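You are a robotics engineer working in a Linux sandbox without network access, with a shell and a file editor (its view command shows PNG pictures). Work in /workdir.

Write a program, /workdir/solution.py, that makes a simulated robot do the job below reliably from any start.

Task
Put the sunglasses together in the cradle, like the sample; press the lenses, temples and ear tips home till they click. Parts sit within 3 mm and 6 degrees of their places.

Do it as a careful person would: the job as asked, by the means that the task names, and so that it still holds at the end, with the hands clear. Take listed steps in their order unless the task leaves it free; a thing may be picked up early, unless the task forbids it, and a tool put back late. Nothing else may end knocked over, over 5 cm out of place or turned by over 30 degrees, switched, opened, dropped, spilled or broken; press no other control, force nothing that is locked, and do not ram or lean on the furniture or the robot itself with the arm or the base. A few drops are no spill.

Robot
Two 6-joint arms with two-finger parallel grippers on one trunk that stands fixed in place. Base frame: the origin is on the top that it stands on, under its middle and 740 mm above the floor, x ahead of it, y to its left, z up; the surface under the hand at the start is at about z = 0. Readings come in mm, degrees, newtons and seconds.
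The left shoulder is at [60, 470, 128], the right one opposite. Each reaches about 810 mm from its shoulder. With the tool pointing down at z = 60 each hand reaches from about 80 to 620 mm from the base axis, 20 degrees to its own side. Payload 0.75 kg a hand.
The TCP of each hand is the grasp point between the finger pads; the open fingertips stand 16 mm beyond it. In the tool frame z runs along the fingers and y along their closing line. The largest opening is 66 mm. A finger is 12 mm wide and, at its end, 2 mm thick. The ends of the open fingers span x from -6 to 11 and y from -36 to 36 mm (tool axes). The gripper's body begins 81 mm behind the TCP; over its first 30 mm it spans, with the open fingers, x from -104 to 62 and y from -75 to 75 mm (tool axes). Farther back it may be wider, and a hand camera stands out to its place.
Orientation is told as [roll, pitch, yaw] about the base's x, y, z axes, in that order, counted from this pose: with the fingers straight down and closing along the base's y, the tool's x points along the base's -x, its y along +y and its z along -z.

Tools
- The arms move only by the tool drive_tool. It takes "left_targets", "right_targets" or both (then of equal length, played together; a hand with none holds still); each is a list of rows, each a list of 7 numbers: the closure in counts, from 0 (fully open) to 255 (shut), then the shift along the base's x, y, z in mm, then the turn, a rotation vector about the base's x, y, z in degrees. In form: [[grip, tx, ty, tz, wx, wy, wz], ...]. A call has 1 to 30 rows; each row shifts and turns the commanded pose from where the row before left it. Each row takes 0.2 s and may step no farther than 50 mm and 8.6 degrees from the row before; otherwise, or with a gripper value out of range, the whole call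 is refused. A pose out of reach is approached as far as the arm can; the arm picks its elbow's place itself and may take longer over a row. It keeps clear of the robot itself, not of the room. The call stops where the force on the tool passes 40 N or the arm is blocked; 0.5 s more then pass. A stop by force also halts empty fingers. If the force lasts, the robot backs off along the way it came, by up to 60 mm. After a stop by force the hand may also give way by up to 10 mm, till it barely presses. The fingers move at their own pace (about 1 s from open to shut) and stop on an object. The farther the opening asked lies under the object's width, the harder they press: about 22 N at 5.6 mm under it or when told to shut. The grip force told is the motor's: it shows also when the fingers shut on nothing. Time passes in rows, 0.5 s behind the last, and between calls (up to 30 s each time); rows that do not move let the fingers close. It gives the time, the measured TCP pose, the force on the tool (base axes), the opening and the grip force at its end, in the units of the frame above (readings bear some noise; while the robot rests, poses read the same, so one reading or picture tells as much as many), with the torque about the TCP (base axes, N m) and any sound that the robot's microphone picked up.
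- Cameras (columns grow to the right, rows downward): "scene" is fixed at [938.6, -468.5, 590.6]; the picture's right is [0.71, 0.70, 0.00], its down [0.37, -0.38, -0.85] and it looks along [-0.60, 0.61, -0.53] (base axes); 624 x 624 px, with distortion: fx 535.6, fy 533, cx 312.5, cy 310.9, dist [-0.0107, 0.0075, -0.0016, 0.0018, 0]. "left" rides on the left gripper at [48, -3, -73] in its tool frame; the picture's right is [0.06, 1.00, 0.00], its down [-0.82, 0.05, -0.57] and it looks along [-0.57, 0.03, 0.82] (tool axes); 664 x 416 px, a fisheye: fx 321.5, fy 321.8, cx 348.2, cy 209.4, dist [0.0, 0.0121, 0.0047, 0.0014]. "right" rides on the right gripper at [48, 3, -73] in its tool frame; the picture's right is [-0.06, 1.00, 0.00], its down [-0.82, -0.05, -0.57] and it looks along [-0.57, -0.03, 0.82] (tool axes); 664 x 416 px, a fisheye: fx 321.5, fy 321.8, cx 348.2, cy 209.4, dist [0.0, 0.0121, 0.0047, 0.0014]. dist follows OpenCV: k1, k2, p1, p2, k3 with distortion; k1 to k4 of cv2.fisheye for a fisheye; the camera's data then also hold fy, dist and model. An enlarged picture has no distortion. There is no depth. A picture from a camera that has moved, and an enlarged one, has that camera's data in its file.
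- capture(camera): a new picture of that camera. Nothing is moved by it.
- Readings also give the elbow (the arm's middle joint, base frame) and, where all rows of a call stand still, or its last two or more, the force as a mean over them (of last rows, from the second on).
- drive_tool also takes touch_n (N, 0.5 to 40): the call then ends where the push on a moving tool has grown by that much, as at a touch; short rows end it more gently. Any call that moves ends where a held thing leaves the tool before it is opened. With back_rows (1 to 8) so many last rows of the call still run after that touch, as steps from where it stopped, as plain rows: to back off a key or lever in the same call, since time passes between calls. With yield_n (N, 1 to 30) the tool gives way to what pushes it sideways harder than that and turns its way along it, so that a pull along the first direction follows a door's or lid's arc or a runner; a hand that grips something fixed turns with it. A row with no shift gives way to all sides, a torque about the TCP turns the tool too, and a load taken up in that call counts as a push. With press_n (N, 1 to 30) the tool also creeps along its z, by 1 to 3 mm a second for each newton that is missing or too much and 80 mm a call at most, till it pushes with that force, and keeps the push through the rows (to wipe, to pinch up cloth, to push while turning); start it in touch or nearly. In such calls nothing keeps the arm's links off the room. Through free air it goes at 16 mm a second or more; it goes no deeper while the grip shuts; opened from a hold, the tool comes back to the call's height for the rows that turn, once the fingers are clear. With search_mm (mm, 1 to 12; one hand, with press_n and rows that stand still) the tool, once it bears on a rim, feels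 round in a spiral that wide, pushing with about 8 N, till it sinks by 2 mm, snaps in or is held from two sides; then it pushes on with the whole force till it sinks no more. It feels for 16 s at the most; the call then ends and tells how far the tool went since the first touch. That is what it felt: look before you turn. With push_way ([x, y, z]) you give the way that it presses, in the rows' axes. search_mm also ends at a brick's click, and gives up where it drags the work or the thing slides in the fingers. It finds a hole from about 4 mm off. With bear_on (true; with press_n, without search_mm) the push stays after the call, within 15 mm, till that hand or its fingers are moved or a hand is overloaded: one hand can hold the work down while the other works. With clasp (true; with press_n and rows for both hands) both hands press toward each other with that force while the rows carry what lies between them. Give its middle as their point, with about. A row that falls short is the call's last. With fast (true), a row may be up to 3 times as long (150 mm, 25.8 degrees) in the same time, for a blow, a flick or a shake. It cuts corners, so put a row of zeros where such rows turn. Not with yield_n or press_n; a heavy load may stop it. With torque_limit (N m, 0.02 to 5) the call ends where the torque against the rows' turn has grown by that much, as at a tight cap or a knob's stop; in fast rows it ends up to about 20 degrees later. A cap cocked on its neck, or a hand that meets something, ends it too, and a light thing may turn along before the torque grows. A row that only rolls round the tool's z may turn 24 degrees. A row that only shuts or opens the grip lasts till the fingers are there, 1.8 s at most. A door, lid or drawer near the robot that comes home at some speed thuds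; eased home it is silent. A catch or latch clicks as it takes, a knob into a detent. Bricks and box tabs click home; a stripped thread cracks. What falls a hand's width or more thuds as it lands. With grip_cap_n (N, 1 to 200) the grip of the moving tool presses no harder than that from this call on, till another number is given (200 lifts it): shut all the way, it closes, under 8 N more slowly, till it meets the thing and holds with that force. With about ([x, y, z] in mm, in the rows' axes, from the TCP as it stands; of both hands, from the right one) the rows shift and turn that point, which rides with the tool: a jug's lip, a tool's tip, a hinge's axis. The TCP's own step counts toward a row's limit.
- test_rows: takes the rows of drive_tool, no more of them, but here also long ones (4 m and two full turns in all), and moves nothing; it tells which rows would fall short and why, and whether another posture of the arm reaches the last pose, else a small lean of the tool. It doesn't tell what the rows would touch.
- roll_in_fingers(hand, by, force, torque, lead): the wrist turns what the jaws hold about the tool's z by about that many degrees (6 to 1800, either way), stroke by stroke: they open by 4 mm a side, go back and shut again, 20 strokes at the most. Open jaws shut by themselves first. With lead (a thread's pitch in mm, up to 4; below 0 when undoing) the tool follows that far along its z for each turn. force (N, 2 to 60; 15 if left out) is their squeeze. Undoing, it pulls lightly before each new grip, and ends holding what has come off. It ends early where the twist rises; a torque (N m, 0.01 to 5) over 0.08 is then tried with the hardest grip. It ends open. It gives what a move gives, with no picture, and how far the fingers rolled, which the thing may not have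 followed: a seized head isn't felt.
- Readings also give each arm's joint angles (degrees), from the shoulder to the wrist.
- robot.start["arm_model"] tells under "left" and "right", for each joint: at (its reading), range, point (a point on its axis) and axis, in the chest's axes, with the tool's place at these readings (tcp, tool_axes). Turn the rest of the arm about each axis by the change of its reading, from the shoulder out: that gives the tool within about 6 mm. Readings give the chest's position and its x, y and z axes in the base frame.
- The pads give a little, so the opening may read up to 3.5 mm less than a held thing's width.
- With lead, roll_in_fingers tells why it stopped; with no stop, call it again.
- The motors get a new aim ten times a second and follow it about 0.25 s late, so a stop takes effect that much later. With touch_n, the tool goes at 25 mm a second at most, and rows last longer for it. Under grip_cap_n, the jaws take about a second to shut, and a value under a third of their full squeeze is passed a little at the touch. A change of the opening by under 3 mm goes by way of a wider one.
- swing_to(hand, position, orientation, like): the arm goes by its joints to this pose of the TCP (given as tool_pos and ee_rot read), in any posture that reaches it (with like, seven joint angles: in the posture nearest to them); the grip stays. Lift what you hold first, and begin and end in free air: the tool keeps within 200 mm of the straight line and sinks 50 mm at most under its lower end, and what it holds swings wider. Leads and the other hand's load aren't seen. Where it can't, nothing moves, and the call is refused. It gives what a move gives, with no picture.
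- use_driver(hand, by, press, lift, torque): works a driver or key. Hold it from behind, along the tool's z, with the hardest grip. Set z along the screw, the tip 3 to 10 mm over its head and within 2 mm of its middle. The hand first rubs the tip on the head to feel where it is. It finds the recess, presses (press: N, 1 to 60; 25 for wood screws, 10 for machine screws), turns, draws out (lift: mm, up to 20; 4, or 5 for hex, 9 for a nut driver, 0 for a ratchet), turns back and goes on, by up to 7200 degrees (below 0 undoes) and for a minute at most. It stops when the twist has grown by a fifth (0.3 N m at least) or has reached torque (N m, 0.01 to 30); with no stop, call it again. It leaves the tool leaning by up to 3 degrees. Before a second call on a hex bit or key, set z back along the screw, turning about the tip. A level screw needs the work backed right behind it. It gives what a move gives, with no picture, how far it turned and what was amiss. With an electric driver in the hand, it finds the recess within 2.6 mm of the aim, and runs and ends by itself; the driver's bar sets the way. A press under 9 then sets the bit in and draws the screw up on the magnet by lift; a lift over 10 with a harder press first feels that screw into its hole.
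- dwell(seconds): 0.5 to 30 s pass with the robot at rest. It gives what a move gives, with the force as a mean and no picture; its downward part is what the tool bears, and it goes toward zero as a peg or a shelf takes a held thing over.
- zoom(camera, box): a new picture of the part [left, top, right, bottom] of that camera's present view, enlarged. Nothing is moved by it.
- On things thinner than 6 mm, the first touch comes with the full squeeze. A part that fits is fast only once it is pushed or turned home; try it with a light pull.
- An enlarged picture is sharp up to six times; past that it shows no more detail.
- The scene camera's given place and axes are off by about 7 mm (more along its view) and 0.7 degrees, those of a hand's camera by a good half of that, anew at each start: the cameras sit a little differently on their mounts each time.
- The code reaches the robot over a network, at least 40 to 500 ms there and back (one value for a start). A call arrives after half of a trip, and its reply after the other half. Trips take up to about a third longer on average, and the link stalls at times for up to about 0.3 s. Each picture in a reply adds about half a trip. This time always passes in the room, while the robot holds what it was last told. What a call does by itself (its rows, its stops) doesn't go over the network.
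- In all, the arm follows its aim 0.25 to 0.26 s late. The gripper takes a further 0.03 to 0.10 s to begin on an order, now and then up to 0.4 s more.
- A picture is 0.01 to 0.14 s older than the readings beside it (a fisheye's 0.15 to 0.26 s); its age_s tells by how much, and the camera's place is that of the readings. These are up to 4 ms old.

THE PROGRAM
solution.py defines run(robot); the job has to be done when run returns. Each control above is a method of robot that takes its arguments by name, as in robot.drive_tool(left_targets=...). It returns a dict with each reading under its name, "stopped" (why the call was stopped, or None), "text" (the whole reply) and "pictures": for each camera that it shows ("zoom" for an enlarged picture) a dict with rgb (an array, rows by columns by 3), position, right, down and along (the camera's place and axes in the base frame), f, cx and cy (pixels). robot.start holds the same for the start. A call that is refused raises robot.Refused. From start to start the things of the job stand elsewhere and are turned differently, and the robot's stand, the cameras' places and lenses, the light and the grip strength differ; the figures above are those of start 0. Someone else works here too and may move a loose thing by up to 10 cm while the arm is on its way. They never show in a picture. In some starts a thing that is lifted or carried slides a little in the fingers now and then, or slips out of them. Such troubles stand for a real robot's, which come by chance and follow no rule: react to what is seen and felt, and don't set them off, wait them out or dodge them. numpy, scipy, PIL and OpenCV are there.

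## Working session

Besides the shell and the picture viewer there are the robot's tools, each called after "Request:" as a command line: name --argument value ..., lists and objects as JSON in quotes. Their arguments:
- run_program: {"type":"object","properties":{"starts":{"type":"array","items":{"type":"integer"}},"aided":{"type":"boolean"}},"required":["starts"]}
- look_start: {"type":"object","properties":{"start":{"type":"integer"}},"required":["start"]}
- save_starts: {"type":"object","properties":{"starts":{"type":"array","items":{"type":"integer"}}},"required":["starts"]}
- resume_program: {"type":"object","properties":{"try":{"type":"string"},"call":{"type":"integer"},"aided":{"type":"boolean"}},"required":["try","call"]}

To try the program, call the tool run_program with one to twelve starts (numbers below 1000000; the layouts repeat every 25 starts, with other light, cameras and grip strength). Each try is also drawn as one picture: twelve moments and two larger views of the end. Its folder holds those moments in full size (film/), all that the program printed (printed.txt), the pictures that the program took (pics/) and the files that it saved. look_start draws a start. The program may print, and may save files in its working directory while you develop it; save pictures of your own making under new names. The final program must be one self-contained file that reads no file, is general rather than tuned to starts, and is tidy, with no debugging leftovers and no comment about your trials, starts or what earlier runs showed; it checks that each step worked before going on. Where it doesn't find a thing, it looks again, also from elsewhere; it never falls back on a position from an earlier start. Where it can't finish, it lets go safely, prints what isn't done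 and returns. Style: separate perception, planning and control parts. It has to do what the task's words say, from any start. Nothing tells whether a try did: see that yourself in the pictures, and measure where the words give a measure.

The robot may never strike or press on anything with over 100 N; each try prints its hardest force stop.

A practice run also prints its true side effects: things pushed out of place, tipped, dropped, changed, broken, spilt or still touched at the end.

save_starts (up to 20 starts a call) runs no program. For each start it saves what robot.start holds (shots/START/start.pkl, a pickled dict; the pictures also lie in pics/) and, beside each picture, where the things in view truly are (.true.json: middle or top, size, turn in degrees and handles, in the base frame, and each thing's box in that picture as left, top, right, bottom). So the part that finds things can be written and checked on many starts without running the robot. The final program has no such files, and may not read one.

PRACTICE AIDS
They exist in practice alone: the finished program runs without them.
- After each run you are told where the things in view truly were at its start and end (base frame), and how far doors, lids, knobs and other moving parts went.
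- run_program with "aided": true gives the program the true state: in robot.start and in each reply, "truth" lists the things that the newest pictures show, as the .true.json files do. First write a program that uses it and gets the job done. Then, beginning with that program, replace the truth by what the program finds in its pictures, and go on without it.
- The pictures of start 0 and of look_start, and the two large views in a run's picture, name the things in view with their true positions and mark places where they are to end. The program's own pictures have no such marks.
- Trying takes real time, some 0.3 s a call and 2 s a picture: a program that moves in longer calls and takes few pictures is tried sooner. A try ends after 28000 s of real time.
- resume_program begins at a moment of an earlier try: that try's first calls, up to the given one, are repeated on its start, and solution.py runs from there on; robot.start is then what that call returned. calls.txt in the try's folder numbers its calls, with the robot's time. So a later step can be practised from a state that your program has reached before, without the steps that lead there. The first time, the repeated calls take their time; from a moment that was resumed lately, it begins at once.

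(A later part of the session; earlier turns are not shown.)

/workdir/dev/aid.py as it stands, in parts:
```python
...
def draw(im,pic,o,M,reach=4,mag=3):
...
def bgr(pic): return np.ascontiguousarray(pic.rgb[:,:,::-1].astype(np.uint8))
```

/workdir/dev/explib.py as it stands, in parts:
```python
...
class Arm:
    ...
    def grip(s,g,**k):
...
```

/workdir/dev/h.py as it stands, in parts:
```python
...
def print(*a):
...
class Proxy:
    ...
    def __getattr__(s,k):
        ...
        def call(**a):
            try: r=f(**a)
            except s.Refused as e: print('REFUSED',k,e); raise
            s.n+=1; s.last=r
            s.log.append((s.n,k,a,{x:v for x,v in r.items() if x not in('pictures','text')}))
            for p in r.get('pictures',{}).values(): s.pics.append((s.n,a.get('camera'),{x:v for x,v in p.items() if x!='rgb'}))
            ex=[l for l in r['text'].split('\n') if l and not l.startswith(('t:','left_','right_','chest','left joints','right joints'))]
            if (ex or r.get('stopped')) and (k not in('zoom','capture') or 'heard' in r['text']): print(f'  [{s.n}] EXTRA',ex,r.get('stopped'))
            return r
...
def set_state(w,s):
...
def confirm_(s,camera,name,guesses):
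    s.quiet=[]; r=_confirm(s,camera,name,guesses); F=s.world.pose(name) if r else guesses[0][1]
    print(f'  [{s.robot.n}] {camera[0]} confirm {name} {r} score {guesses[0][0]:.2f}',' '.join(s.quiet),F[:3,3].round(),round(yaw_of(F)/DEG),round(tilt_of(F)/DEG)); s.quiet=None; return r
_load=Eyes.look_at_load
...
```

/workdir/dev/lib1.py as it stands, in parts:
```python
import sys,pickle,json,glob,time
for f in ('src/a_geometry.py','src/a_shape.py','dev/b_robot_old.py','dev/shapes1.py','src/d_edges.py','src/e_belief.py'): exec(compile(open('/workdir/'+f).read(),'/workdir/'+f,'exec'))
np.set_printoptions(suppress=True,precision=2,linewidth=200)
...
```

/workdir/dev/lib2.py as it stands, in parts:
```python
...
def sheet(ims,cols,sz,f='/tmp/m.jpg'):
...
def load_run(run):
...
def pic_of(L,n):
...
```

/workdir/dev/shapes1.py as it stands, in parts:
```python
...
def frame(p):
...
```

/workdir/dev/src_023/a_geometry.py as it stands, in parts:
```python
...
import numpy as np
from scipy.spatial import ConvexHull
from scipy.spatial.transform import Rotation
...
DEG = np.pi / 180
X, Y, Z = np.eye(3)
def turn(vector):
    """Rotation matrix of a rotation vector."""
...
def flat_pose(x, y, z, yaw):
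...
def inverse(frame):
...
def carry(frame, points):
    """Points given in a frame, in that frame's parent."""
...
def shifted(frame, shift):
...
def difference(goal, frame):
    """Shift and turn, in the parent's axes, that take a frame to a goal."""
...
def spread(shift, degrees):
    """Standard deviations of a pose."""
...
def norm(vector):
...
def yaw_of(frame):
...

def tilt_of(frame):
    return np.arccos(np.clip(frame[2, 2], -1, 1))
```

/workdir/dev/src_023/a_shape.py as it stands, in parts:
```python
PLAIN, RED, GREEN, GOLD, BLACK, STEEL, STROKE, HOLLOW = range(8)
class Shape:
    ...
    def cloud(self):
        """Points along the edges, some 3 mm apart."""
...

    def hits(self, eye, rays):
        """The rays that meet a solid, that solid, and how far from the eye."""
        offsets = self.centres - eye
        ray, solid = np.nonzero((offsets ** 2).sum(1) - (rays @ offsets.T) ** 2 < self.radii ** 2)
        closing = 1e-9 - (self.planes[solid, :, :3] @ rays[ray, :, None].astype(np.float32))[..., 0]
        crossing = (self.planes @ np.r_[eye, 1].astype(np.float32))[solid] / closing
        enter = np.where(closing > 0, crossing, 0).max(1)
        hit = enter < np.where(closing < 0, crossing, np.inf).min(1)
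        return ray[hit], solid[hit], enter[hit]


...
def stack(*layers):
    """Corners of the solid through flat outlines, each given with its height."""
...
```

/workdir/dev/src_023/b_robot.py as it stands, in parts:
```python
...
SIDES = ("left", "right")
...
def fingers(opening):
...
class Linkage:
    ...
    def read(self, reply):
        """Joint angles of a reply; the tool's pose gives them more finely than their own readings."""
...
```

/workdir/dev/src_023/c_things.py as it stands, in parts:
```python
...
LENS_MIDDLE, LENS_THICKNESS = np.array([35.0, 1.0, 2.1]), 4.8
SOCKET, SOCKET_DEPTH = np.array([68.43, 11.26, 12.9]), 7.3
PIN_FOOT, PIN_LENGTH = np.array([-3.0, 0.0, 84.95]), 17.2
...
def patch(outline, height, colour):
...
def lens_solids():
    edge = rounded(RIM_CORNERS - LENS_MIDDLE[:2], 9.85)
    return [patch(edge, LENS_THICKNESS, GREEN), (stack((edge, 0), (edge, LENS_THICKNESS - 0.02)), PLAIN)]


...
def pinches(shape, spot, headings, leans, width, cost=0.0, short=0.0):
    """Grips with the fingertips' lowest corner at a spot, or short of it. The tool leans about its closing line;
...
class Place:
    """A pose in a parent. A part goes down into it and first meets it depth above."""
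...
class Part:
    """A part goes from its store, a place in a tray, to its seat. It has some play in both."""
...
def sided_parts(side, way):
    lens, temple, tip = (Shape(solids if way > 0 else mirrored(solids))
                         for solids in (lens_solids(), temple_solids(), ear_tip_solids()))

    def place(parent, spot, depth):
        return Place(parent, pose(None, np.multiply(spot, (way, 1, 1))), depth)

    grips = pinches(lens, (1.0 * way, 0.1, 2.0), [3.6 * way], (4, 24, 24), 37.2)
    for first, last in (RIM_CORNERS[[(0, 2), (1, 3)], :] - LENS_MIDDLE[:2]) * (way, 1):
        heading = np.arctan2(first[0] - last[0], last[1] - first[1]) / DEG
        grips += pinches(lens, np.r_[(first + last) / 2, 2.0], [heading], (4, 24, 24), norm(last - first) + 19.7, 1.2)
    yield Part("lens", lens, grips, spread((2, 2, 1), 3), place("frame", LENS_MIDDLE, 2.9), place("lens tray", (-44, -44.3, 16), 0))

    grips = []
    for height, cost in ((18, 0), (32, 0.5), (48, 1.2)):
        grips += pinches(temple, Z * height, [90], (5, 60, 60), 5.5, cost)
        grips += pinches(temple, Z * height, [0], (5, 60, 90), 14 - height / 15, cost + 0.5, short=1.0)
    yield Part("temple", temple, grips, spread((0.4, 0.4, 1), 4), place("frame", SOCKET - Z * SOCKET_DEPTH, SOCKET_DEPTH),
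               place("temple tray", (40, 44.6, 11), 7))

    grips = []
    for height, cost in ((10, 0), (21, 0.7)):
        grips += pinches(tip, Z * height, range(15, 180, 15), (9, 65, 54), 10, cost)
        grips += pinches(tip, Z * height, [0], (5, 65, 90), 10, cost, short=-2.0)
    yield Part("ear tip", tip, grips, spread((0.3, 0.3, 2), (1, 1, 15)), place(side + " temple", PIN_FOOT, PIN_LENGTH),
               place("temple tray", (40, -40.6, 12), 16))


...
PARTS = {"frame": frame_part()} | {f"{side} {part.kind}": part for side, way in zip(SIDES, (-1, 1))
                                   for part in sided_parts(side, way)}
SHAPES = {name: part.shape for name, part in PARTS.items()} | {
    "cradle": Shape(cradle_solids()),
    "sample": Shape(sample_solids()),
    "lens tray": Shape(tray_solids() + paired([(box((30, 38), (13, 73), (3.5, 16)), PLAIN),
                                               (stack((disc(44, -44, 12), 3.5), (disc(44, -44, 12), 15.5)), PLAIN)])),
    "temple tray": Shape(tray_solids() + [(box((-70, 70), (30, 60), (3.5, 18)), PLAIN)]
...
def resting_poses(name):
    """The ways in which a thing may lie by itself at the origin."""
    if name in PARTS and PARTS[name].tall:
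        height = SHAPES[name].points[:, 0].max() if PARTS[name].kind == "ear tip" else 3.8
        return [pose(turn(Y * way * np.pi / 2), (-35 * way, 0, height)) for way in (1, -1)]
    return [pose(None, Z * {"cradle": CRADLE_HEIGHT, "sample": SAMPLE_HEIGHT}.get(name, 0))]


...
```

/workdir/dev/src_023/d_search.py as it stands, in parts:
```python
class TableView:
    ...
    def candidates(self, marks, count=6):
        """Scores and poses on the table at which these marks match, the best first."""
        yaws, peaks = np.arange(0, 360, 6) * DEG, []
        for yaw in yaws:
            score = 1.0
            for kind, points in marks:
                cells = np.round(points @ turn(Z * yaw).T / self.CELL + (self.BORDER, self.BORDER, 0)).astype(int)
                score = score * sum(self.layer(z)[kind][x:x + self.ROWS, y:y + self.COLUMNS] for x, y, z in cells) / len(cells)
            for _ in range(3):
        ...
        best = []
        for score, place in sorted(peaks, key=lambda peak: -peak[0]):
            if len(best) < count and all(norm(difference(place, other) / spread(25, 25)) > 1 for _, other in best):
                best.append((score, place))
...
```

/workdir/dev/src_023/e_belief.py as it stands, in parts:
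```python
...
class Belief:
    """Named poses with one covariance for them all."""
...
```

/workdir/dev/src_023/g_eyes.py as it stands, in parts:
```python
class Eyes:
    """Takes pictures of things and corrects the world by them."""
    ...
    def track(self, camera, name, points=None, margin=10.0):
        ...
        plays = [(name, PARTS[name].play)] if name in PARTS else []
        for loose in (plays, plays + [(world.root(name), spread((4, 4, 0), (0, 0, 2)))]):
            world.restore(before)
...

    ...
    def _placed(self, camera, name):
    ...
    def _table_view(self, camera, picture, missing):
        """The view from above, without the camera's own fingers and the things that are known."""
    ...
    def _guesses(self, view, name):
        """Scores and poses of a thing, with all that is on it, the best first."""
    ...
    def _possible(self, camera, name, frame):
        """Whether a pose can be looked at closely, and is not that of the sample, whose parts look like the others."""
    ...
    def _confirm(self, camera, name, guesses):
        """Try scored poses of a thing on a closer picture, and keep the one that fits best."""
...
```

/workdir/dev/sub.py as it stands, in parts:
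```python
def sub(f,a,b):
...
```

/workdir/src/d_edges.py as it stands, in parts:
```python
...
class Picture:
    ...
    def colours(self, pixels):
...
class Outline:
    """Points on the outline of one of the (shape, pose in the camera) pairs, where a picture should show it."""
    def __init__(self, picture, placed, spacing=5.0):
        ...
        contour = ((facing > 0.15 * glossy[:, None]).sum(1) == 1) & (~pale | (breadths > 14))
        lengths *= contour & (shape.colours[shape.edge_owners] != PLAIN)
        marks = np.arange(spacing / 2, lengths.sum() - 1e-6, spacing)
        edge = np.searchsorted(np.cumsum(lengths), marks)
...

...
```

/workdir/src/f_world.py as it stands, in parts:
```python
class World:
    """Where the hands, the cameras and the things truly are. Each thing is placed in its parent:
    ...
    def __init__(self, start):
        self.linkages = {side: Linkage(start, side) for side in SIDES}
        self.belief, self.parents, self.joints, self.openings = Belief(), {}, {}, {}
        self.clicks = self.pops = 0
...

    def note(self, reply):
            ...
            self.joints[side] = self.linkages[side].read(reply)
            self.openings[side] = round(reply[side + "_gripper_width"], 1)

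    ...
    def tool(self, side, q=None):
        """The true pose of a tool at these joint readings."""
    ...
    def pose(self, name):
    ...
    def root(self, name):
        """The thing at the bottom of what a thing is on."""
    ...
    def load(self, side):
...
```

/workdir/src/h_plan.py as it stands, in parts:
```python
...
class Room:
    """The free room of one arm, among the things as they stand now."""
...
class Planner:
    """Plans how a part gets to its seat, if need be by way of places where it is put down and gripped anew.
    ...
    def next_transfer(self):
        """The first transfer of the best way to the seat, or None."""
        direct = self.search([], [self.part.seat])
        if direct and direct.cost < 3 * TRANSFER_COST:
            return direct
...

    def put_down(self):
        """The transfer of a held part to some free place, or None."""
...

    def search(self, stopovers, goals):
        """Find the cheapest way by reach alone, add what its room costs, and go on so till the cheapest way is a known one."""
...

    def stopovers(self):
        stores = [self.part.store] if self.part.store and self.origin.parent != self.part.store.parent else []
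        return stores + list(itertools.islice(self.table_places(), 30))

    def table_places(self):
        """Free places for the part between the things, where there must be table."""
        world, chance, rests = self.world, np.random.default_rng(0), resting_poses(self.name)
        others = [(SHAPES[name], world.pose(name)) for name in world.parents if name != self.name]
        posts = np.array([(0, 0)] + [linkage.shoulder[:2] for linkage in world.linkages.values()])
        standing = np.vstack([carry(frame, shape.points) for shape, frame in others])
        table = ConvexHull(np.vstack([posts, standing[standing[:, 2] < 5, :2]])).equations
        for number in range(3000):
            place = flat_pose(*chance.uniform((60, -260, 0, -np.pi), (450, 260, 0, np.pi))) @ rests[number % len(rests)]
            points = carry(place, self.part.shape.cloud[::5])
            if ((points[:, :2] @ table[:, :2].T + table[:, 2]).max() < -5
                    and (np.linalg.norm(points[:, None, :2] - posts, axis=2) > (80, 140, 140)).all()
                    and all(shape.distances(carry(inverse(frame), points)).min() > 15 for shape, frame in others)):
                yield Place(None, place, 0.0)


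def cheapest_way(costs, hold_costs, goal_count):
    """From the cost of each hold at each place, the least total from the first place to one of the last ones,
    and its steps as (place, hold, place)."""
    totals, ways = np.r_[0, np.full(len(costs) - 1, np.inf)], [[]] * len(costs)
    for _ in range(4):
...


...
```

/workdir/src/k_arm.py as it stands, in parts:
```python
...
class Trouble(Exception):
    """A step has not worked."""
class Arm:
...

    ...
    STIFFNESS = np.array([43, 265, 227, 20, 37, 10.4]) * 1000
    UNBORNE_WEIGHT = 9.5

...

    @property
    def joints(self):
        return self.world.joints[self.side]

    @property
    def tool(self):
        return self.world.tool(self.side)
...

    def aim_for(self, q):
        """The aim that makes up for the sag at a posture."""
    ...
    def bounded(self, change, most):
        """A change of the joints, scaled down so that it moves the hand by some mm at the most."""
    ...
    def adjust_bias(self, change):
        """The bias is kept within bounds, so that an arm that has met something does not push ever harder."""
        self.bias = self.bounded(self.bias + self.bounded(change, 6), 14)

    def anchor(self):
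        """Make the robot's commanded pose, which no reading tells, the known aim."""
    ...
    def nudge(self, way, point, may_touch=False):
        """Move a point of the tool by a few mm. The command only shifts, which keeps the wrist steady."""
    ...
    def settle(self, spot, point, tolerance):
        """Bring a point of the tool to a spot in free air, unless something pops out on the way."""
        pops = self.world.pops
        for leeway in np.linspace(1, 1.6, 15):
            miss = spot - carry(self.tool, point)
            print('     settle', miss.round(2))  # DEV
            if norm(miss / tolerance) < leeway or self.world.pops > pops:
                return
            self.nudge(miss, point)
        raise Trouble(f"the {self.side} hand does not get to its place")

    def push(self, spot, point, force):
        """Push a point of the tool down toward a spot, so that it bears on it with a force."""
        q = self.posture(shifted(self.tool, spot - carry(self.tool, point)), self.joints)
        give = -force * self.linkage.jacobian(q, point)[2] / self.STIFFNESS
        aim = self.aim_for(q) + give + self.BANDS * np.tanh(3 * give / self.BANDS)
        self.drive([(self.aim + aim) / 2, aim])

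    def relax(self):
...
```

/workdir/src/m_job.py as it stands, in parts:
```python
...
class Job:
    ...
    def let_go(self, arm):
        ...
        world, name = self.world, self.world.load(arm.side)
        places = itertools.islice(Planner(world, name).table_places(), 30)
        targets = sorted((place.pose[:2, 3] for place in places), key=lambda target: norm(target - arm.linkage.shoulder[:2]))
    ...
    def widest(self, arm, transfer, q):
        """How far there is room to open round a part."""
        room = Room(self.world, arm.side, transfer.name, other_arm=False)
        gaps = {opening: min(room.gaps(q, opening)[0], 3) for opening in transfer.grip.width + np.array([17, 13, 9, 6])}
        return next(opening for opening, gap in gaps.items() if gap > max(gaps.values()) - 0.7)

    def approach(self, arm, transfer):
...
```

View /tmp/m.jpg

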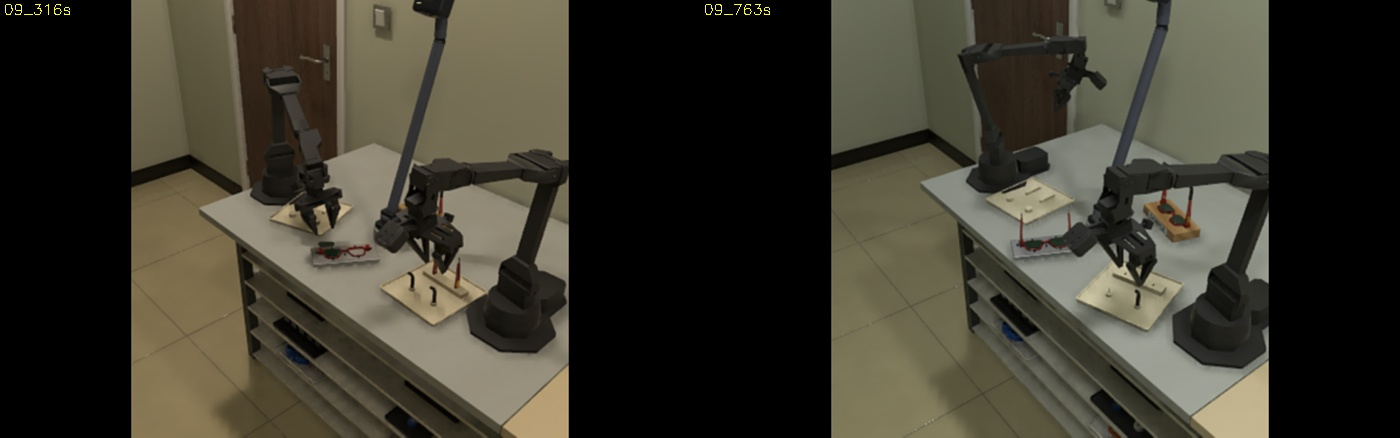

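```bash
cd /workdir && sed -i "s/'left joints','right joints'))/'left joints','right joints','stops so far'))/" dev/h.py; python3 dev/f1.py 027_start120 right 176 210 | cut -c1-130;  sed -n '/\[178\]/,/\[210\]/p' runs/027_start120/log.txt | grep settle | tr '\n' ' ' | sed 's/ *settle//g'; cd runs/027_start120; python3 ../../dev/mont.py /tmp/m.jpg 4 380 ov_0170.jpg ov_0178.jpg ov_0195.jpg $(ls ov_* | tail -1)
```

```text
176 drive pos [0. 0. 0.] aim [-3.6  1.  -4.9] pull [ 0.05 -0.23 -0.24  0.25  0.07 -0.26] F [ 1.  -1.7  1.5] w 53.8 0 
177 dwell pos [-0.1  0.3 -0.2] aim [-3.5  0.7 -4.7] pull [ 0.   -0.24 -0.25  0.26  0.09 -0.33] F [ 0.4 -0.9  1.2] w 53.8 0 
179 drive pos [ 1.3  0.3 -7.7] aim [-2.5 -1.4 -4.9] pull [-0.36 -0.12 -0.39  0.36  0.03 -0.69] F [-0.1  1.1  1.6] w 53.8 0 
180 drive pos [ 1.4  0.4 -7.8] aim [ 3.6 -1.7 -6.5] pull [-0.33  0.59 -1.05  0.27 -0.76 -0.71] F [-17.2   0.4  15.5] w 53.5 0 
181 drive pos [ 1.6  0.5 -7.7] aim [  4.7  -2.2 -11.8] pull [-0.33  1.33 -0.92  0.22 -1.75 -0.94] F [-22.8   0.8  24.6] w 53.1 0 
182 drive pos [ 1.1  1.8 -7.4] aim [  6.4  -4.  -17.3] pull [-0.49  2.19 -0.94  0.11 -2.69 -1.17] F [-1.2  0.7  0.3] w 55.8 0 ['st
183 drive pos [ 1.7  1.5 -7.4] aim [  5.9  -3.7 -17.4] pull [-0.48  2.2  -0.95  0.16 -2.53 -1.14] F [1.6 0.  1.1] w 53.5 0 ['stops
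184 drive pos [ 1.2  3.  -7.5] aim [  6.3  -5.2 -17.3] pull [-0.65  2.19 -0.94  0.04 -2.65 -1.13] F [1.1 0.7 1.8] w 57.4 0 ['stops
185 drive pos [-2.7 -0.3 30.3] aim [10.3 -4.  -9.6] pull [-0.66  1.2  -1.09  0.41 -2.6  -1.17] F [ 0.5 -0.3 -3.9] w 57.4 0 ['stops
186 drive pos [-1.6  0.  60.8] aim [  9.   -3.9 -10. ] pull [-0.64  0.77 -0.45  0.35 -3.01 -1.25] F [ 0.5  0.4 -3.7] w 57.4 0 ['st
187 drive pos [-1.1 -0.1 62.2] aim [  8.4  -3.8 -11.4] pull [-0.58  0.87 -0.29  0.27 -3.15 -1.21] F [ 0.6  0.4 -3.3] w 54.5 0 ['st
188 swing pos [ 5.6  0.1 63. ] aim [-1.9 -1.7 -4.4] pull [-0.37 -0.37 -0.26  0.27 -0.16 -0.47] F [0.5 1.3 1.7] w 54.5 0 ['stops so
189 drive pos [ 1.1 -0.6 31.1] aim [ 0.7  1.4 -1.8] pull [ 0.2  -0.4  -0.81  0.01 -0.03 -0.57] F [-5.7 -0.1 -0.2] w 54.5 0 ['stops
190 dwell pos [ 1.3 -0.6 31.2] aim [ 0.5  1.4 -2. ] pull [ 0.14 -0.39 -0.79  0.14 -0.01 -0.58] F [-5.5 -1.   0.7] w 54.5 0 ['stops
192 drive pos [-0.7 -2.5 17.9] aim [-4.1 -0.6 -5.4] pull [-0.08 -0.4   0.01 -0.03 -0.17  0.05] F [1.9 0.4 2.8] w 54.5 0 ['stops so
193 drive pos [ 0.8 -1.1  0.7] aim [-4.8  2.8 -6.3] pull [ 0.46 -0.48  0.37 -0.07 -0.65  0.49] F [ 0.9 -0.3  2.8] w 54.5 0 ['stops
194 dwell pos [ 0.7 -0.9  0.3] aim [-4.6  2.7 -5.9] pull [ 0.43 -0.53  0.36 -0.03 -0.64  0.26] F [ 0.5 -1.   1.6] w 54.5 0 ['stops
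196 drive pos [ 2.2 -1.1 -2.2] aim [-0.4  1.8 -8.9] pull [ 0.24  0.4  -0.42  0.08 -0.86 -0.01] F [-10.2  -0.5  12.8] w 53.5 0 ['st
197 drive pos [ 2.7 -1.2 -2.6] aim [ -8.1   1.3 -17.2] pull [ 0.14  0.82  0.95  0.19 -1.52 -0.24] F [-6.6 -0.9 24.4] w 53.1 0 ['st
198 drive pos [ 2.9 -1.4 -3.1] aim [-10.3   1.3 -22.3] pull [ 0.1   1.5   1.11  0.27 -1.68 -0.37] F [-8.6 -0.7 32.3] w 52.8 0 ['st
199 drive pos [ 3.  -1.4 -2.9] aim [ -5.4   0.6 -21. ] pull [-0.01  1.93  0.1   0.28 -1.33 -0.44] F [-19.9  -0.3  30.6] w 52.5 0 [
200 drive pos [ 3.  -1.5 -3.1] aim [-11.4   1.1 -24. ] pull [ 0.05  1.65  1.31  0.33 -1.83 -0.46] F [-10.    1.5  36.2] w 52.5 0 [
201 drive pos [ 3.  -1.4 -2.9] aim [ -5.6  -0.1 -21. ] pull [-0.11  1.89  0.15  0.28 -1.35 -0.54] F [-19.5   0.2  28.8] w 52.5 0 [
202 drive pos [ 3.1 -1.6 -3.3] aim [-11.5   0.1 -23.8] pull [-0.09  1.67  1.2   0.31 -1.62 -0.6 ] F [-8.1  0.5 33.6] w 52.8 0 ['st
203 drive pos [ 3.1 -1.6 -3.1] aim [ -6.1   0.5 -20.7] pull [-0.02  1.95 -0.02  0.25 -0.97 -0.46] F [-18.7   0.4  29.1] w 52.8 0 [
204 drive pos [ 3.1 -1.6 -3.3] aim [-11.6   0.8 -23.5] pull [ 0.02  1.64  1.21  0.3  -1.58 -0.5 ] F [-8.2  0.3 33.2] w 52.8 0 ['st
205 drive pos [ 3.  -1.5 -3.1] aim [ -6.1   0.8 -20.6] pull [ 0.03  1.87  0.09  0.23 -1.11 -0.4 ] F [-17.   -0.1  25.7] w 53.1 0 [
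206 drive pos [ 3.1 -1.6 -3.3] aim [-11.7   0.3 -23.6] pull [-0.06  1.63  1.24  0.3  -1.59 -0.57] F [-7.9 -0.3 32.6] w 52.8 0 ['st
207 drive pos [ 3.1 -1.5 -3.1] aim [ -6.1  -0.2 -20.5] pull [-0.11  1.87  0.07  0.23 -1.06 -0.54] F [-17.4   1.   28.4] w 52.8 0 [
208 drive pos [ 3.2 -1.6 -3.2] aim [-11.9   1.  -23.7] pull [ 0.06  1.48  1.48  0.28 -1.9  -0.45] F [-8.8  0.2 34.2] w 52.5 0 ['st
209 drive pos [ 3.2 -1.7 -3.2] aim [-12.2  -0.1 -24. ] pull [-0.12  1.52  1.49  0.3  -1.87 -0.64] F [-8.9  1.3 33.8] w 52.5 0 ['st
210 drive pos [ 3.1 -1.6 -3.3] aim [-12.2   0.5 -23.8] pull [-0.04  1.58  1.37  0.31 -1.68 -0.56] F [-8.2  0.8 32.8] w 52.8 0 ['st
q [ 10. -11.  91.   0. 109.   0.]
 [ 0.05  1.83 -8.3 ] [-0.26  0.52 -0.78] [-0.22  1.22 -5.73] [-0.32  1.16 -5.57] [-0.3   1.03 -5.64] [ 0.09 -0.23 -9.47] [-0.48 -1.68 -6.98] [-0.57 -2.15 -6.65] [-0.74 -2.23 -6.27] [-0.77 -2.36 -6.39] [-0.85 -2.39 -6.22] [-0.77 -2.36 -6.39] [-1.02 -2.41 -6.04] [-1.02 -2.41 -6.19] [-1.01 -2.39 -6.03] [-0.92 -2.37 -6.21] [-1.01 -2.39 -6.03] [-0.92 -2.39 -6.19] [-1.01 -2.55 -6.13] [-1.11 -2.48 -6.12] 
```

View /tmp/m.jpg

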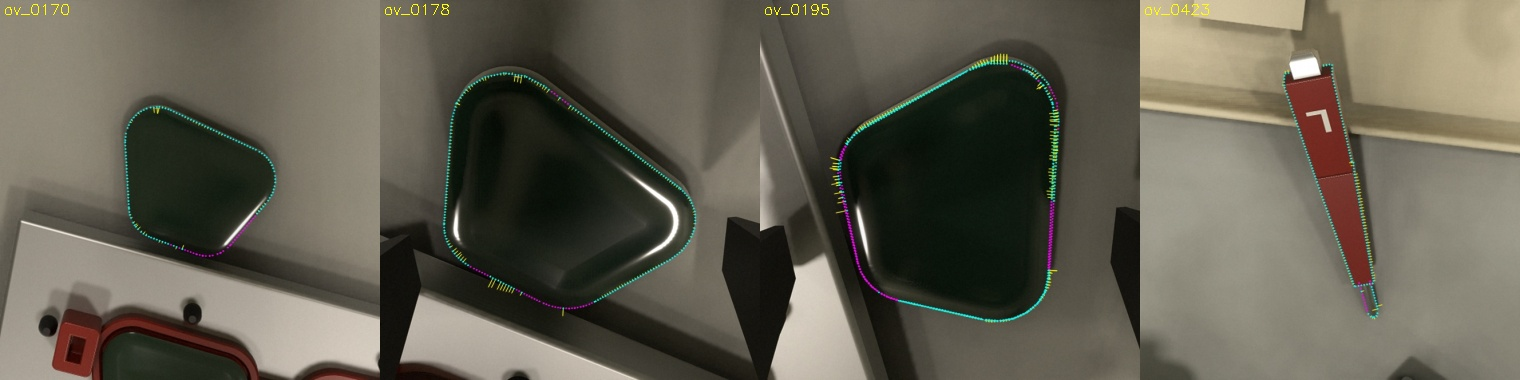

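```bash
cd /workdir && python3 - <<'E'
import json,glob
seen=set()
for f in sorted(glob.glob('shots/*/pics/*scene*.true.json')):
    j=json.load(open(f)); j=j if isinstance(j,list) else j.get('things',j)
    out=[]
    for t in j:
        n=t.get('name')
        if n in('frame cradle','job tray','mounted sample') and (n,str(t.get('size'))) not in seen: seen.add((n,str(t.get('size')))); print(n,{k:v for k,v in t.items() if k not in('box','name')})
        if any(k in n for k in('table','bench','counter','desk')): out.append({k:v for k,v in t.items() if k!='box'})
    if out: print(f.split('/')[1],out)
E
python3 dev/p6.py 027_start120 423 "left temple" 12; cat dev/p4.py
```

```text
frame cradle {'centre': [418.0, 111.0, 11.0], 'size': [190.0, 84.0, 21.0], 'yaw': -135.0, 'tilt': 0, 'foot_top_z': [0.0, 21.0]}
job tray {'centre': [380.0, 342.0, 14.0], 'size': [200.0, 210.0, 28.0], 'yaw': 87.0, 'tilt': 0, 'foot_top_z': [0.0, 28.0]}
mounted sample {'centre': [93.0, 150.0, 90.0], 'size': [180.0, 90.0, 179.0], 'yaw': 97.0, 'tilt': 0, 'foot_top_z': [0.0, 179.0]}
job tray {'centre': [333.0, -232.0, 8.0], 'size': [200.0, 210.0, 16.0], 'yaw': 116.0, 'tilt': 0, 'foot_top_z': [0.0, 16.0]}
None [-149.22  251.69    4.97] [ 86.71  60.79 -25.13]
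left w 12.8 lean 60 cost 1.50 o 0.02 g 1.19 tight inf inf (array([-83.,  33.,  93.,  -7.,  98.,  -8.]), array([  4. , -18.6]))
left w 12.8 lean 65 cost 1.67 o 0.01 g 1.31 tight inf inf (array([-84.,  29.,  96.,  -6.,  93.,  -9.]), array([  4.7, -18.7]))
left w 12.8 lean -50 cost 1.69 o 0.07 g 0.94 tight inf inf (array([-83.,  38.,  88.,  -8., 108., 172.]), array([  3. , -19.8]))
left w 12.8 lean 70 cost 1.86 o 0.01 g 1.41 tight inf inf (array([-84.,  26., 100.,  -6.,  88.,  -9.]), array([  5.2, -16.7]))
right w 12.8 lean 65 cost 1.67 o 0.23 g 1.22 tight inf inf (array([ 83.,  38.,  80.,  32.,  28., 134.]), array([  4.7, -18.7]))
right w 12.8 lean 60 cost 1.50 o 0.43 g 1.14 tight inf inf (array([ 82.,  37.,  84.,  48.,  22., 118.]), array([  4. , -18.6]))
left w 12.8 lean -55 cost 1.89 o 0.06 g 1.06 tight inf inf (array([-83.,  35.,  91.,  -8., 103., 172.]), array([  3.4, -19.6]))
left w 12.8 lean -45 cost 1.89 o 0.07 g 0.81 tight inf inf (array([-82.,  42.,  85.,  -9., 112., 172.]), array([  3. , -31.5]))
right w 12.8 lean 70 cost 1.86 o 0.15 g 1.29 tight inf inf (array([ 84.,  39.,  74.,  22.,  35., 144.]), array([  5.2, -16.7]))
left w 11.9 lean 60 cost 2.00 o 0.02 g 1.19 tight inf inf (array([-83.,  35.,  89.,  -7.,  99.,  -8.]), array([  3.8, -19.6]))
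left w 12.8 lean 75 cost 2.06 o 0.01 g 1.50 tight inf inf (array([-85.,  22., 103.,  -5.,  83.,  -9.]), array([  5.3, -12.5]))
left w 12.8 lean -60 cost 2.10 o 0.06 g inf tight inf inf (array([-83.,  31.,  94.,  -7.,  98., 172.]), array([ 3.5, -9. ]))
exec(open('/workdir/dev/p1.py').read())
for s in map(int,sys.argv[1:]):
    w=layout(s); t0=time.time(); print(f'{s:2d}',end=' |'); rng=np.random.default_rng(s)
    for kind in ('frame','lens','temple','ear tip'):
        for n in [n for n in PARTS if PARTS[n].kind==kind]:
            if kind in('temple','ear tip'):
                a,b=w.pose(n)[:2,3],w.locate(PARTS[n].seat)[:2,3]
                for k in range(500):
                    p=a+(b-a)*rng.uniform()+rng.normal(0,40,2); F=flat_pose(*p,0,rng.uniform(0,6.3))@resting_poses(n)[rng.integers(2)]
                    if (abs(carry(inverse(w.pose('temple tray')),[*p,0])[:2])<100).all(): F[2,3]+=3.5
                    pts=carry(shifted(F,Z*3),SHAPES[n].cloud)
                    if all(SHAPES[o].distances(carry(inverse(w.pose(o)),pts)).min()>2 for o in w.parents if o!=n): break
                w.put(n,None,F,spread(1,1)); print('t' if F[2,3]>6 else '',end=''); chain(w,n)
            w.put(n,PARTS[n].seat.parent,PARTS[n].seat.pose,spread(1,1))
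    print(f'{time.time()-t0:.0f}s',flush=True)
```

```bash
cd /workdir && python3 - <<'E'
exec(open('dev/sub.py').read())
f='src/h_plan.py'
s=open(f).read()
a=s.index('    def stopovers(self):'); b=s.index('def cheapest_way')
s=s[:a]+'''    def stopovers(self):
        stores = [self.part.store] if self.part.store and self.origin.parent != self.part.store.parent else []
        return stores + self.free_places([rest for rest in resting_poses(self.name) if not upside_down(rest)])

    def free_places(self, rests, count=40):
        """Places for the part, in these poses, that keep clear of all edges and lie between the things, where there must be table."""
        world, chance, places = self.world, np.random.default_rng(0), []
        others = [(SHAPES[name], world.pose(name)) for name in world.parents if name != self.name]
        posts = np.array([(0, 0)] + [linkage.shoulder[:2] for linkage in world.linkages.values()])
        edges = np.vstack([carry(frame, shape.cloud) for shape, frame in others])
        table, edges = ConvexHull(np.vstack([posts, edges[edges[:, 2] < 5, :2]])).equations, KDTree(edges[:, :2])
        for rest in itertools.islice(itertools.cycle(rests), 6000):
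            place = flat_pose(*chance.normal((220, 0, 0, 0), (150, 180, 0, 10))) @ rest
            points = carry(place, self.part.shape.cloud[::5])[:, :2]
            if ((points @ table[:, :2].T + table[:, 2]).max() < -5 and edges.query(points)[0].min() > 15
                    and (np.linalg.norm(points[:, None] - posts, axis=2) > (80, 140, 140)).all()):
                ground = max(shape.height_at(carry(inverse(frame), place[:3, 3])) + frame[2, 3] for shape, frame in others)
                places.append(Place(None, shifted(place, Z * max(ground, 0)), 0.0))
                if len(places) == count:
                    break
        return places


'''+s[b:]
open(f,'w').write(s)
sub(f,'''        direct = self.search([], [self.part.seat])
''','''        if self.part.kind == "lens" and self.turned_over():
            return self.search([], self.free_places([pose(turn(Y * way * 68 * DEG), 50 * Z) for way in (1, -1)]))
        direct = self.search([], [self.part.seat])
''')
sub(f,'''        """The first transfer of the best way to the seat, or None."""
''','''        """The first transfer of the best way to the seat, or None. A lens that has turned over is first taken
        past the upright, just above the table, so that it tips back when it is let go."""
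''')
sub(f,'''    def put_down(self):''','''    def turned_over(self):
        """Whether the part lies upside down, or is held from below."""
        return upside_down(self.origin.pose) != (self.origin.parent in SIDES)

    def put_down(self):''')
sub('src/a_geometry.py','from scipy.spatial import ConvexHull','from scipy.spatial import ConvexHull, KDTree')
sub('src/a_geometry.py','''def tilt_of(frame):
    return np.arccos(np.clip(frame[2, 2], -1, 1))
''','''def upside_down(frame):
    return frame[2, 2] < -0.2
''')
sub('src/a_shape.py','''    def hits(self, eye, rays):''','''    def height_at(self, point):
        """The body's top at a point's x and y; minus infinity beside it."""
        eye = np.r_[point[:2], self.points[:, 2].max() + 1]
        return eye[2] - self.hits(eye, -Z[None])[2].min(initial=np.inf)

    def hits(self, eye, rays):''')
f='src/c_things.py'
sub(f,'''    return [patch(edge, LENS_THICKNESS, GREEN), (stack((edge, 0), (edge, LENS_THICKNESS - 0.02)), PLAIN)]''',
'''    faces = [patch(edge, height, GREEN) for height in (0, LENS_THICKNESS)]
    return faces + [(stack((edge, 0), (edge, LENS_THICKNESS - 0.02)), PLAIN)]''')
sub(f,'''    yield Part("lens", lens,''','''    for grip in pinches(lens, (1.0 * way, -0.1, 1.2), [-3.6 * way], (4, 48, 48), 37.2):
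        if abs(grip.tool[2, 0]) > 0.5:
            grips.append(replace(grip, tool=LENS_TURNED_OVER @ grip.tool))
    yield Part("lens", lens,''')
sub(f,'''SOCKET, SOCKET_DEPTH =''','''LENS_TURNED_OVER = pose(turn(X * np.pi), Z * LENS_THICKNESS)
SOCKET, SOCKET_DEPTH =''')
sub(f,'''    return [pose(None, Z * {"cradle"''','''    if name.endswith("lens"):
        return [pose(), LENS_TURNED_OVER]
    return [pose(None, Z * {"cradle"''')
f='src/d_edges.py'
sub(f,'''        lengths *= contour & (shape.colours[shape.edge_owners] != PLAIN)
''','''        # A lens's rim mirrors the room, too, so only its nearer face shows.
        far = (shape.centres - shape.centres.mean(0)) @ inverse(where)[:3, 3] < 0
        lengths *= contour & ~((shape.colours == PLAIN) | (shape.colours == GREEN) & far)[shape.edge_owners]
''')
f='src/m_job.py'
sub(f,'places = itertools.islice(Planner(world, name).table_places(), 30)','places = Planner(world, name).free_places(resting_poses(name))')
sub(f,'''        """How far there is room to open round a part."""
        room = Room(self.world, arm.side, transfer.name, other_arm=False)
        gaps = {opening: min(room.gaps(q, opening)[0], 3) for opening in transfer.grip.width + np.array([17, 13, 9, 6])}
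        return next(opening for opening, gap in gaps.items() if gap > max(gaps.values()) - 0.7)
''','''        """How far to open round a part, so that some room is left behind the fingers."""
        room, width = Room(self.world, arm.side, transfer.name, other_arm=False), transfer.grip.width
        gaps = {slack: min(3, *(room.gaps(q, width + share * slack)[0] for share in (1, 1.5))) for slack in (17, 13, 9, 6)}
        return width + next(slack for slack, gap in gaps.items() if gap > max(gaps.values()) - 0.7)
''')
f='src/f_world.py'
sub(f,'self.belief, self.parents, self.joints, self.openings = Belief(), {}, {}, {}','self.belief, self.parents, self.joints, self.openings, self.forces = Belief(), {}, {}, {}, {}')
sub(f,'''            self.openings[side] =''','''            self.forces[side] = reply[side + "_ft_force"]
            self.openings[side] =''')
E
grep -n "tilt_of" src/*.py dev/aid.py dev/h.py | cut -c1-100; python3 - <<'E'
exec(open('/workdir/dev/lib2.py').read())
F=[]
for d in sorted(glob.glob('/workdir/runs/02[347]_*')):
    L=pickle.load(open(d+'/log.pkl','rb')); R={n:r for n,k,a,r in L['log']}
    for u in L['nudges']:
        if not u['touch'] and u['n']<430: F.append(np.r_[R[u['n']][u['side']+'_ft_force'],u['n'],int(d[-3:])])
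F=np.array(F); print(len(F),np.percentile(F[:,2],[1,10,50,90,95,97,98,99]));print(F[F[:,2]>7][:,2:].round().astype(int).tolist())
E
```

```text
dev/h.py:40:    print(f'  [{s.robot.n}] {camera[0]} confirm {name} {r} score {guesses[0][0]:.2f}',' 
727 [-2.95 -1.7   0.3   2.9   6.95 22.71 25.34 31.86]
[[16, 180, 120], [25, 181, 120], [13, 196, 120], [24, 197, 120], [32, 198, 120], [31, 199, 120], [36, 200, 120], [29, 201, 120], [34, 202, 120], [29, 203, 120], [33, 204, 120], [26, 205, 120], [33, 206, 120], [28, 207, 120], [34, 208, 120], [34, 209, 120], [33, 210, 120], [11, 223, 120], [21, 224, 120], [18, 225, 120], [24, 226, 120], [28, 227, 120], [23, 228, 120], [27, 229, 120], [22, 230, 120], [25, 231, 120], [24, 232, 120], [25, 233, 120], [23, 234, 120], [21, 235, 120], [21, 236, 120], [21, 237, 120], [8, 252, 120], [8, 260, 120], [8, 263, 120], [11, 264, 120], [7, 265, 120]]
```

```bash
cd /workdir && python3 - <<'E'
exec(open('dev/sub.py').read())
f='src/k_arm.py'
s=open(f).read()
a=s.index('        pops = self.world.pops\n'); b=s.index('    def push(')
s=s[:a]+'''        pops = self.world.pops
        for leeway in np.linspace(1, 1.6, 15):
            miss = spot - carry(self.tool, point)
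            print('     settle', miss.round(2))  # DEV
            touching = self.world.forces[self.side][2] > self.TOUCH_FORCE
            if touching:
                self.relax()
            if norm(miss / tolerance) < (3 if touching else leeway) or self.world.pops > pops:
                return
            if touching and miss[2] < 0:
                break
            self.nudge(miss, point)
        raise Trouble(f"the {self.side} hand does not get to its place")

'''+s[b:]
open(f,'w').write(s)
sub(f,'UNBORNE_WEIGHT = 9.5','UNBORNE_WEIGHT, TOUCH_FORCE = 9.5, 9.0')
sub(f,'''        """The bias is kept within bounds, so that an arm that has met something does not push ever harder."""
        self.bias = self.bounded(self.bias + self.bounded(change, 6), 14)
''','''        """The bias is kept within bounds, so that an arm that has met something does not push ever harder."""
        if not self.touching:
            self.bias = self.bounded(self.bias + self.bounded(change, 6), 14)
''')
sub(f,'touching = self.world.forces[self.side][2] > self.TOUCH_FORCE\n            if touching:','if touching := self.touching:')
sub(f,'''    def aim_for(self, q):''','''    @property
    def touching(self):
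        """Whether the hand bears on something; only the upward force shows clearly through the friction."""
        return self.world.forces[self.side][2] > self.TOUCH_FORCE

    def aim_for(self, q):''')
sub('src/d_search.py','count=6','count=16')
sub('src/d_search.py','spread(25, 25)','spread(25, 17)')
sub('src/g_eyes.py','''        for loose in (plays, plays + [(world.root(name), spread((4, 4, 0), (0, 0, 2)))]):''','''        root = world.root(name)
        for loose in (plays, plays + [(root, spread(4, 6) if root in PARTS else spread((4, 4, 0), (0, 0, 2)))]):''')
sub('dev/h.py','round(tilt_of(F)/DEG)','round(np.arccos(min(F[2,2],1))/DEG)')
sub('dev/h.py',"' '.join(s.quiet),F","' '.join(sorted(s.quiet)[::-1][:5]),len(s.quiet),F")
E
cat > dev/t10.py <<'E'
exec(open('/workdir/dev/lib2.py').read())
ims=[]
for a in sys.argv[1:]:
    run,n,name=a.split(':'); n=int(n); L=load_run(run); w=World(L['start'])
    S=[s for s in L['studies'] if s.get('search') and s['n']<n][-1]; set_state(w,S['state']); cam=S['camera']
    class R: start=L['start']
    e=Eyes(R,w); pic=pic_of(L,n); e.enlarge=lambda *a:pic; t0=time.time()
    view=e._table_view(cam,pic_of(L,S['n']),[name]); G=[g for g in e._guesses(view,name) if e._possible(cam,name,g[1])]
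    G=[g for g in G if norm(difference(g[1],G[0][1])[:2])<110]; sup=[]; f0=e.fit
    def fit(c,p,m): f=f0(c,p,m); F=w.pose(m); sup.append((round(float(f.support),2),round(yaw_of(F)/DEG),round(np.arccos(F[2,2])/DEG))); return f
    e.fit=fit; ok=e._confirm(cam,name,G); print(a,ok,len(G),sorted(sup)[::-1][:7],w.pose(name)[:3,3].round(),f'{time.time()-t0:.1f}s')
    pl=e._placed(cam,name); ims.append(draw(bgr(pic),pic,Outline(pic,pl),pl[0][1]))
    if ok:
        t0=time.time(); o=Planner(w,name).next_transfer(); print('   plan',o and (o.side,o.grip.width,round(np.arcsin(-o.grip.tool[2,0])/DEG),round(o.cost,1),o.goal.parent,o.goal.pose[:3,3].round()),f'{time.time()-t0:.1f}s')
sheet(ims,4,380)
E
python3 dev/t10.py "027_start124:156:left lens" "027_start124:227:left lens" "027_start120:159:right lens" "027_start120:$(grep 'confirm left temple True' runs/027_start120/log.txt | head -1 | sed 's/.*\[\([0-9]*\)\] . confirm.*/\1/'):left temple"
```

```text
027_start124:156:left lens True 31 [(0.9, -4, 180), (0.88, -2, 176), (0.73, -171, 10), (0.71, -170, 10), (0.68, -5, 175), (0.57, 68, 163), (0.56, -101, 11)] [ 193. -155.    2.] 2.9s
   plan ('right', 37.2, 36, np.float64(24.0), None, array([102., 104.,  50.])) 0.4s
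027_start124:227:left lens True 23 [(0.67, -172, 6), (0.62, -4, 174), (0.48, 144, 0), (0.39, 132, 180), (0.39, -36, 0), (0.39, -144, 180), (0.38, -108, 0)] [ 204. -113.    5.] 2.4s
   plan ('right', 37.2, 4, np.float64(2.4), 'frame', array([-35.,   1.,   2.])) 0.2s
027_start120:159:right lens True 32 [(0.68, 137, 12), (0.5, 134, 11), (0.49, 108, 0), (0.45, 36, 0), (0.44, 90, 180), (0.44, -120, 0), (0.43, 66, 180)] [ 163. -101.   10.] 3.2s
   plan ('right', 49.830424822760136, -12, np.float64(3.9), 'frame', array([35.,  1.,  2.])) 1.5s
027_start120:404:left temple True 30 [(0.93, -96, 102), (0.92, 57, 92), (0.83, 110, 99), (0.73, 107, 92), (0.72, -112, 101), (0.48, -78, 90), (0.44, 102, 90)] [ 63. 183.  18.] 1.7s
   plan None 1.0s
```

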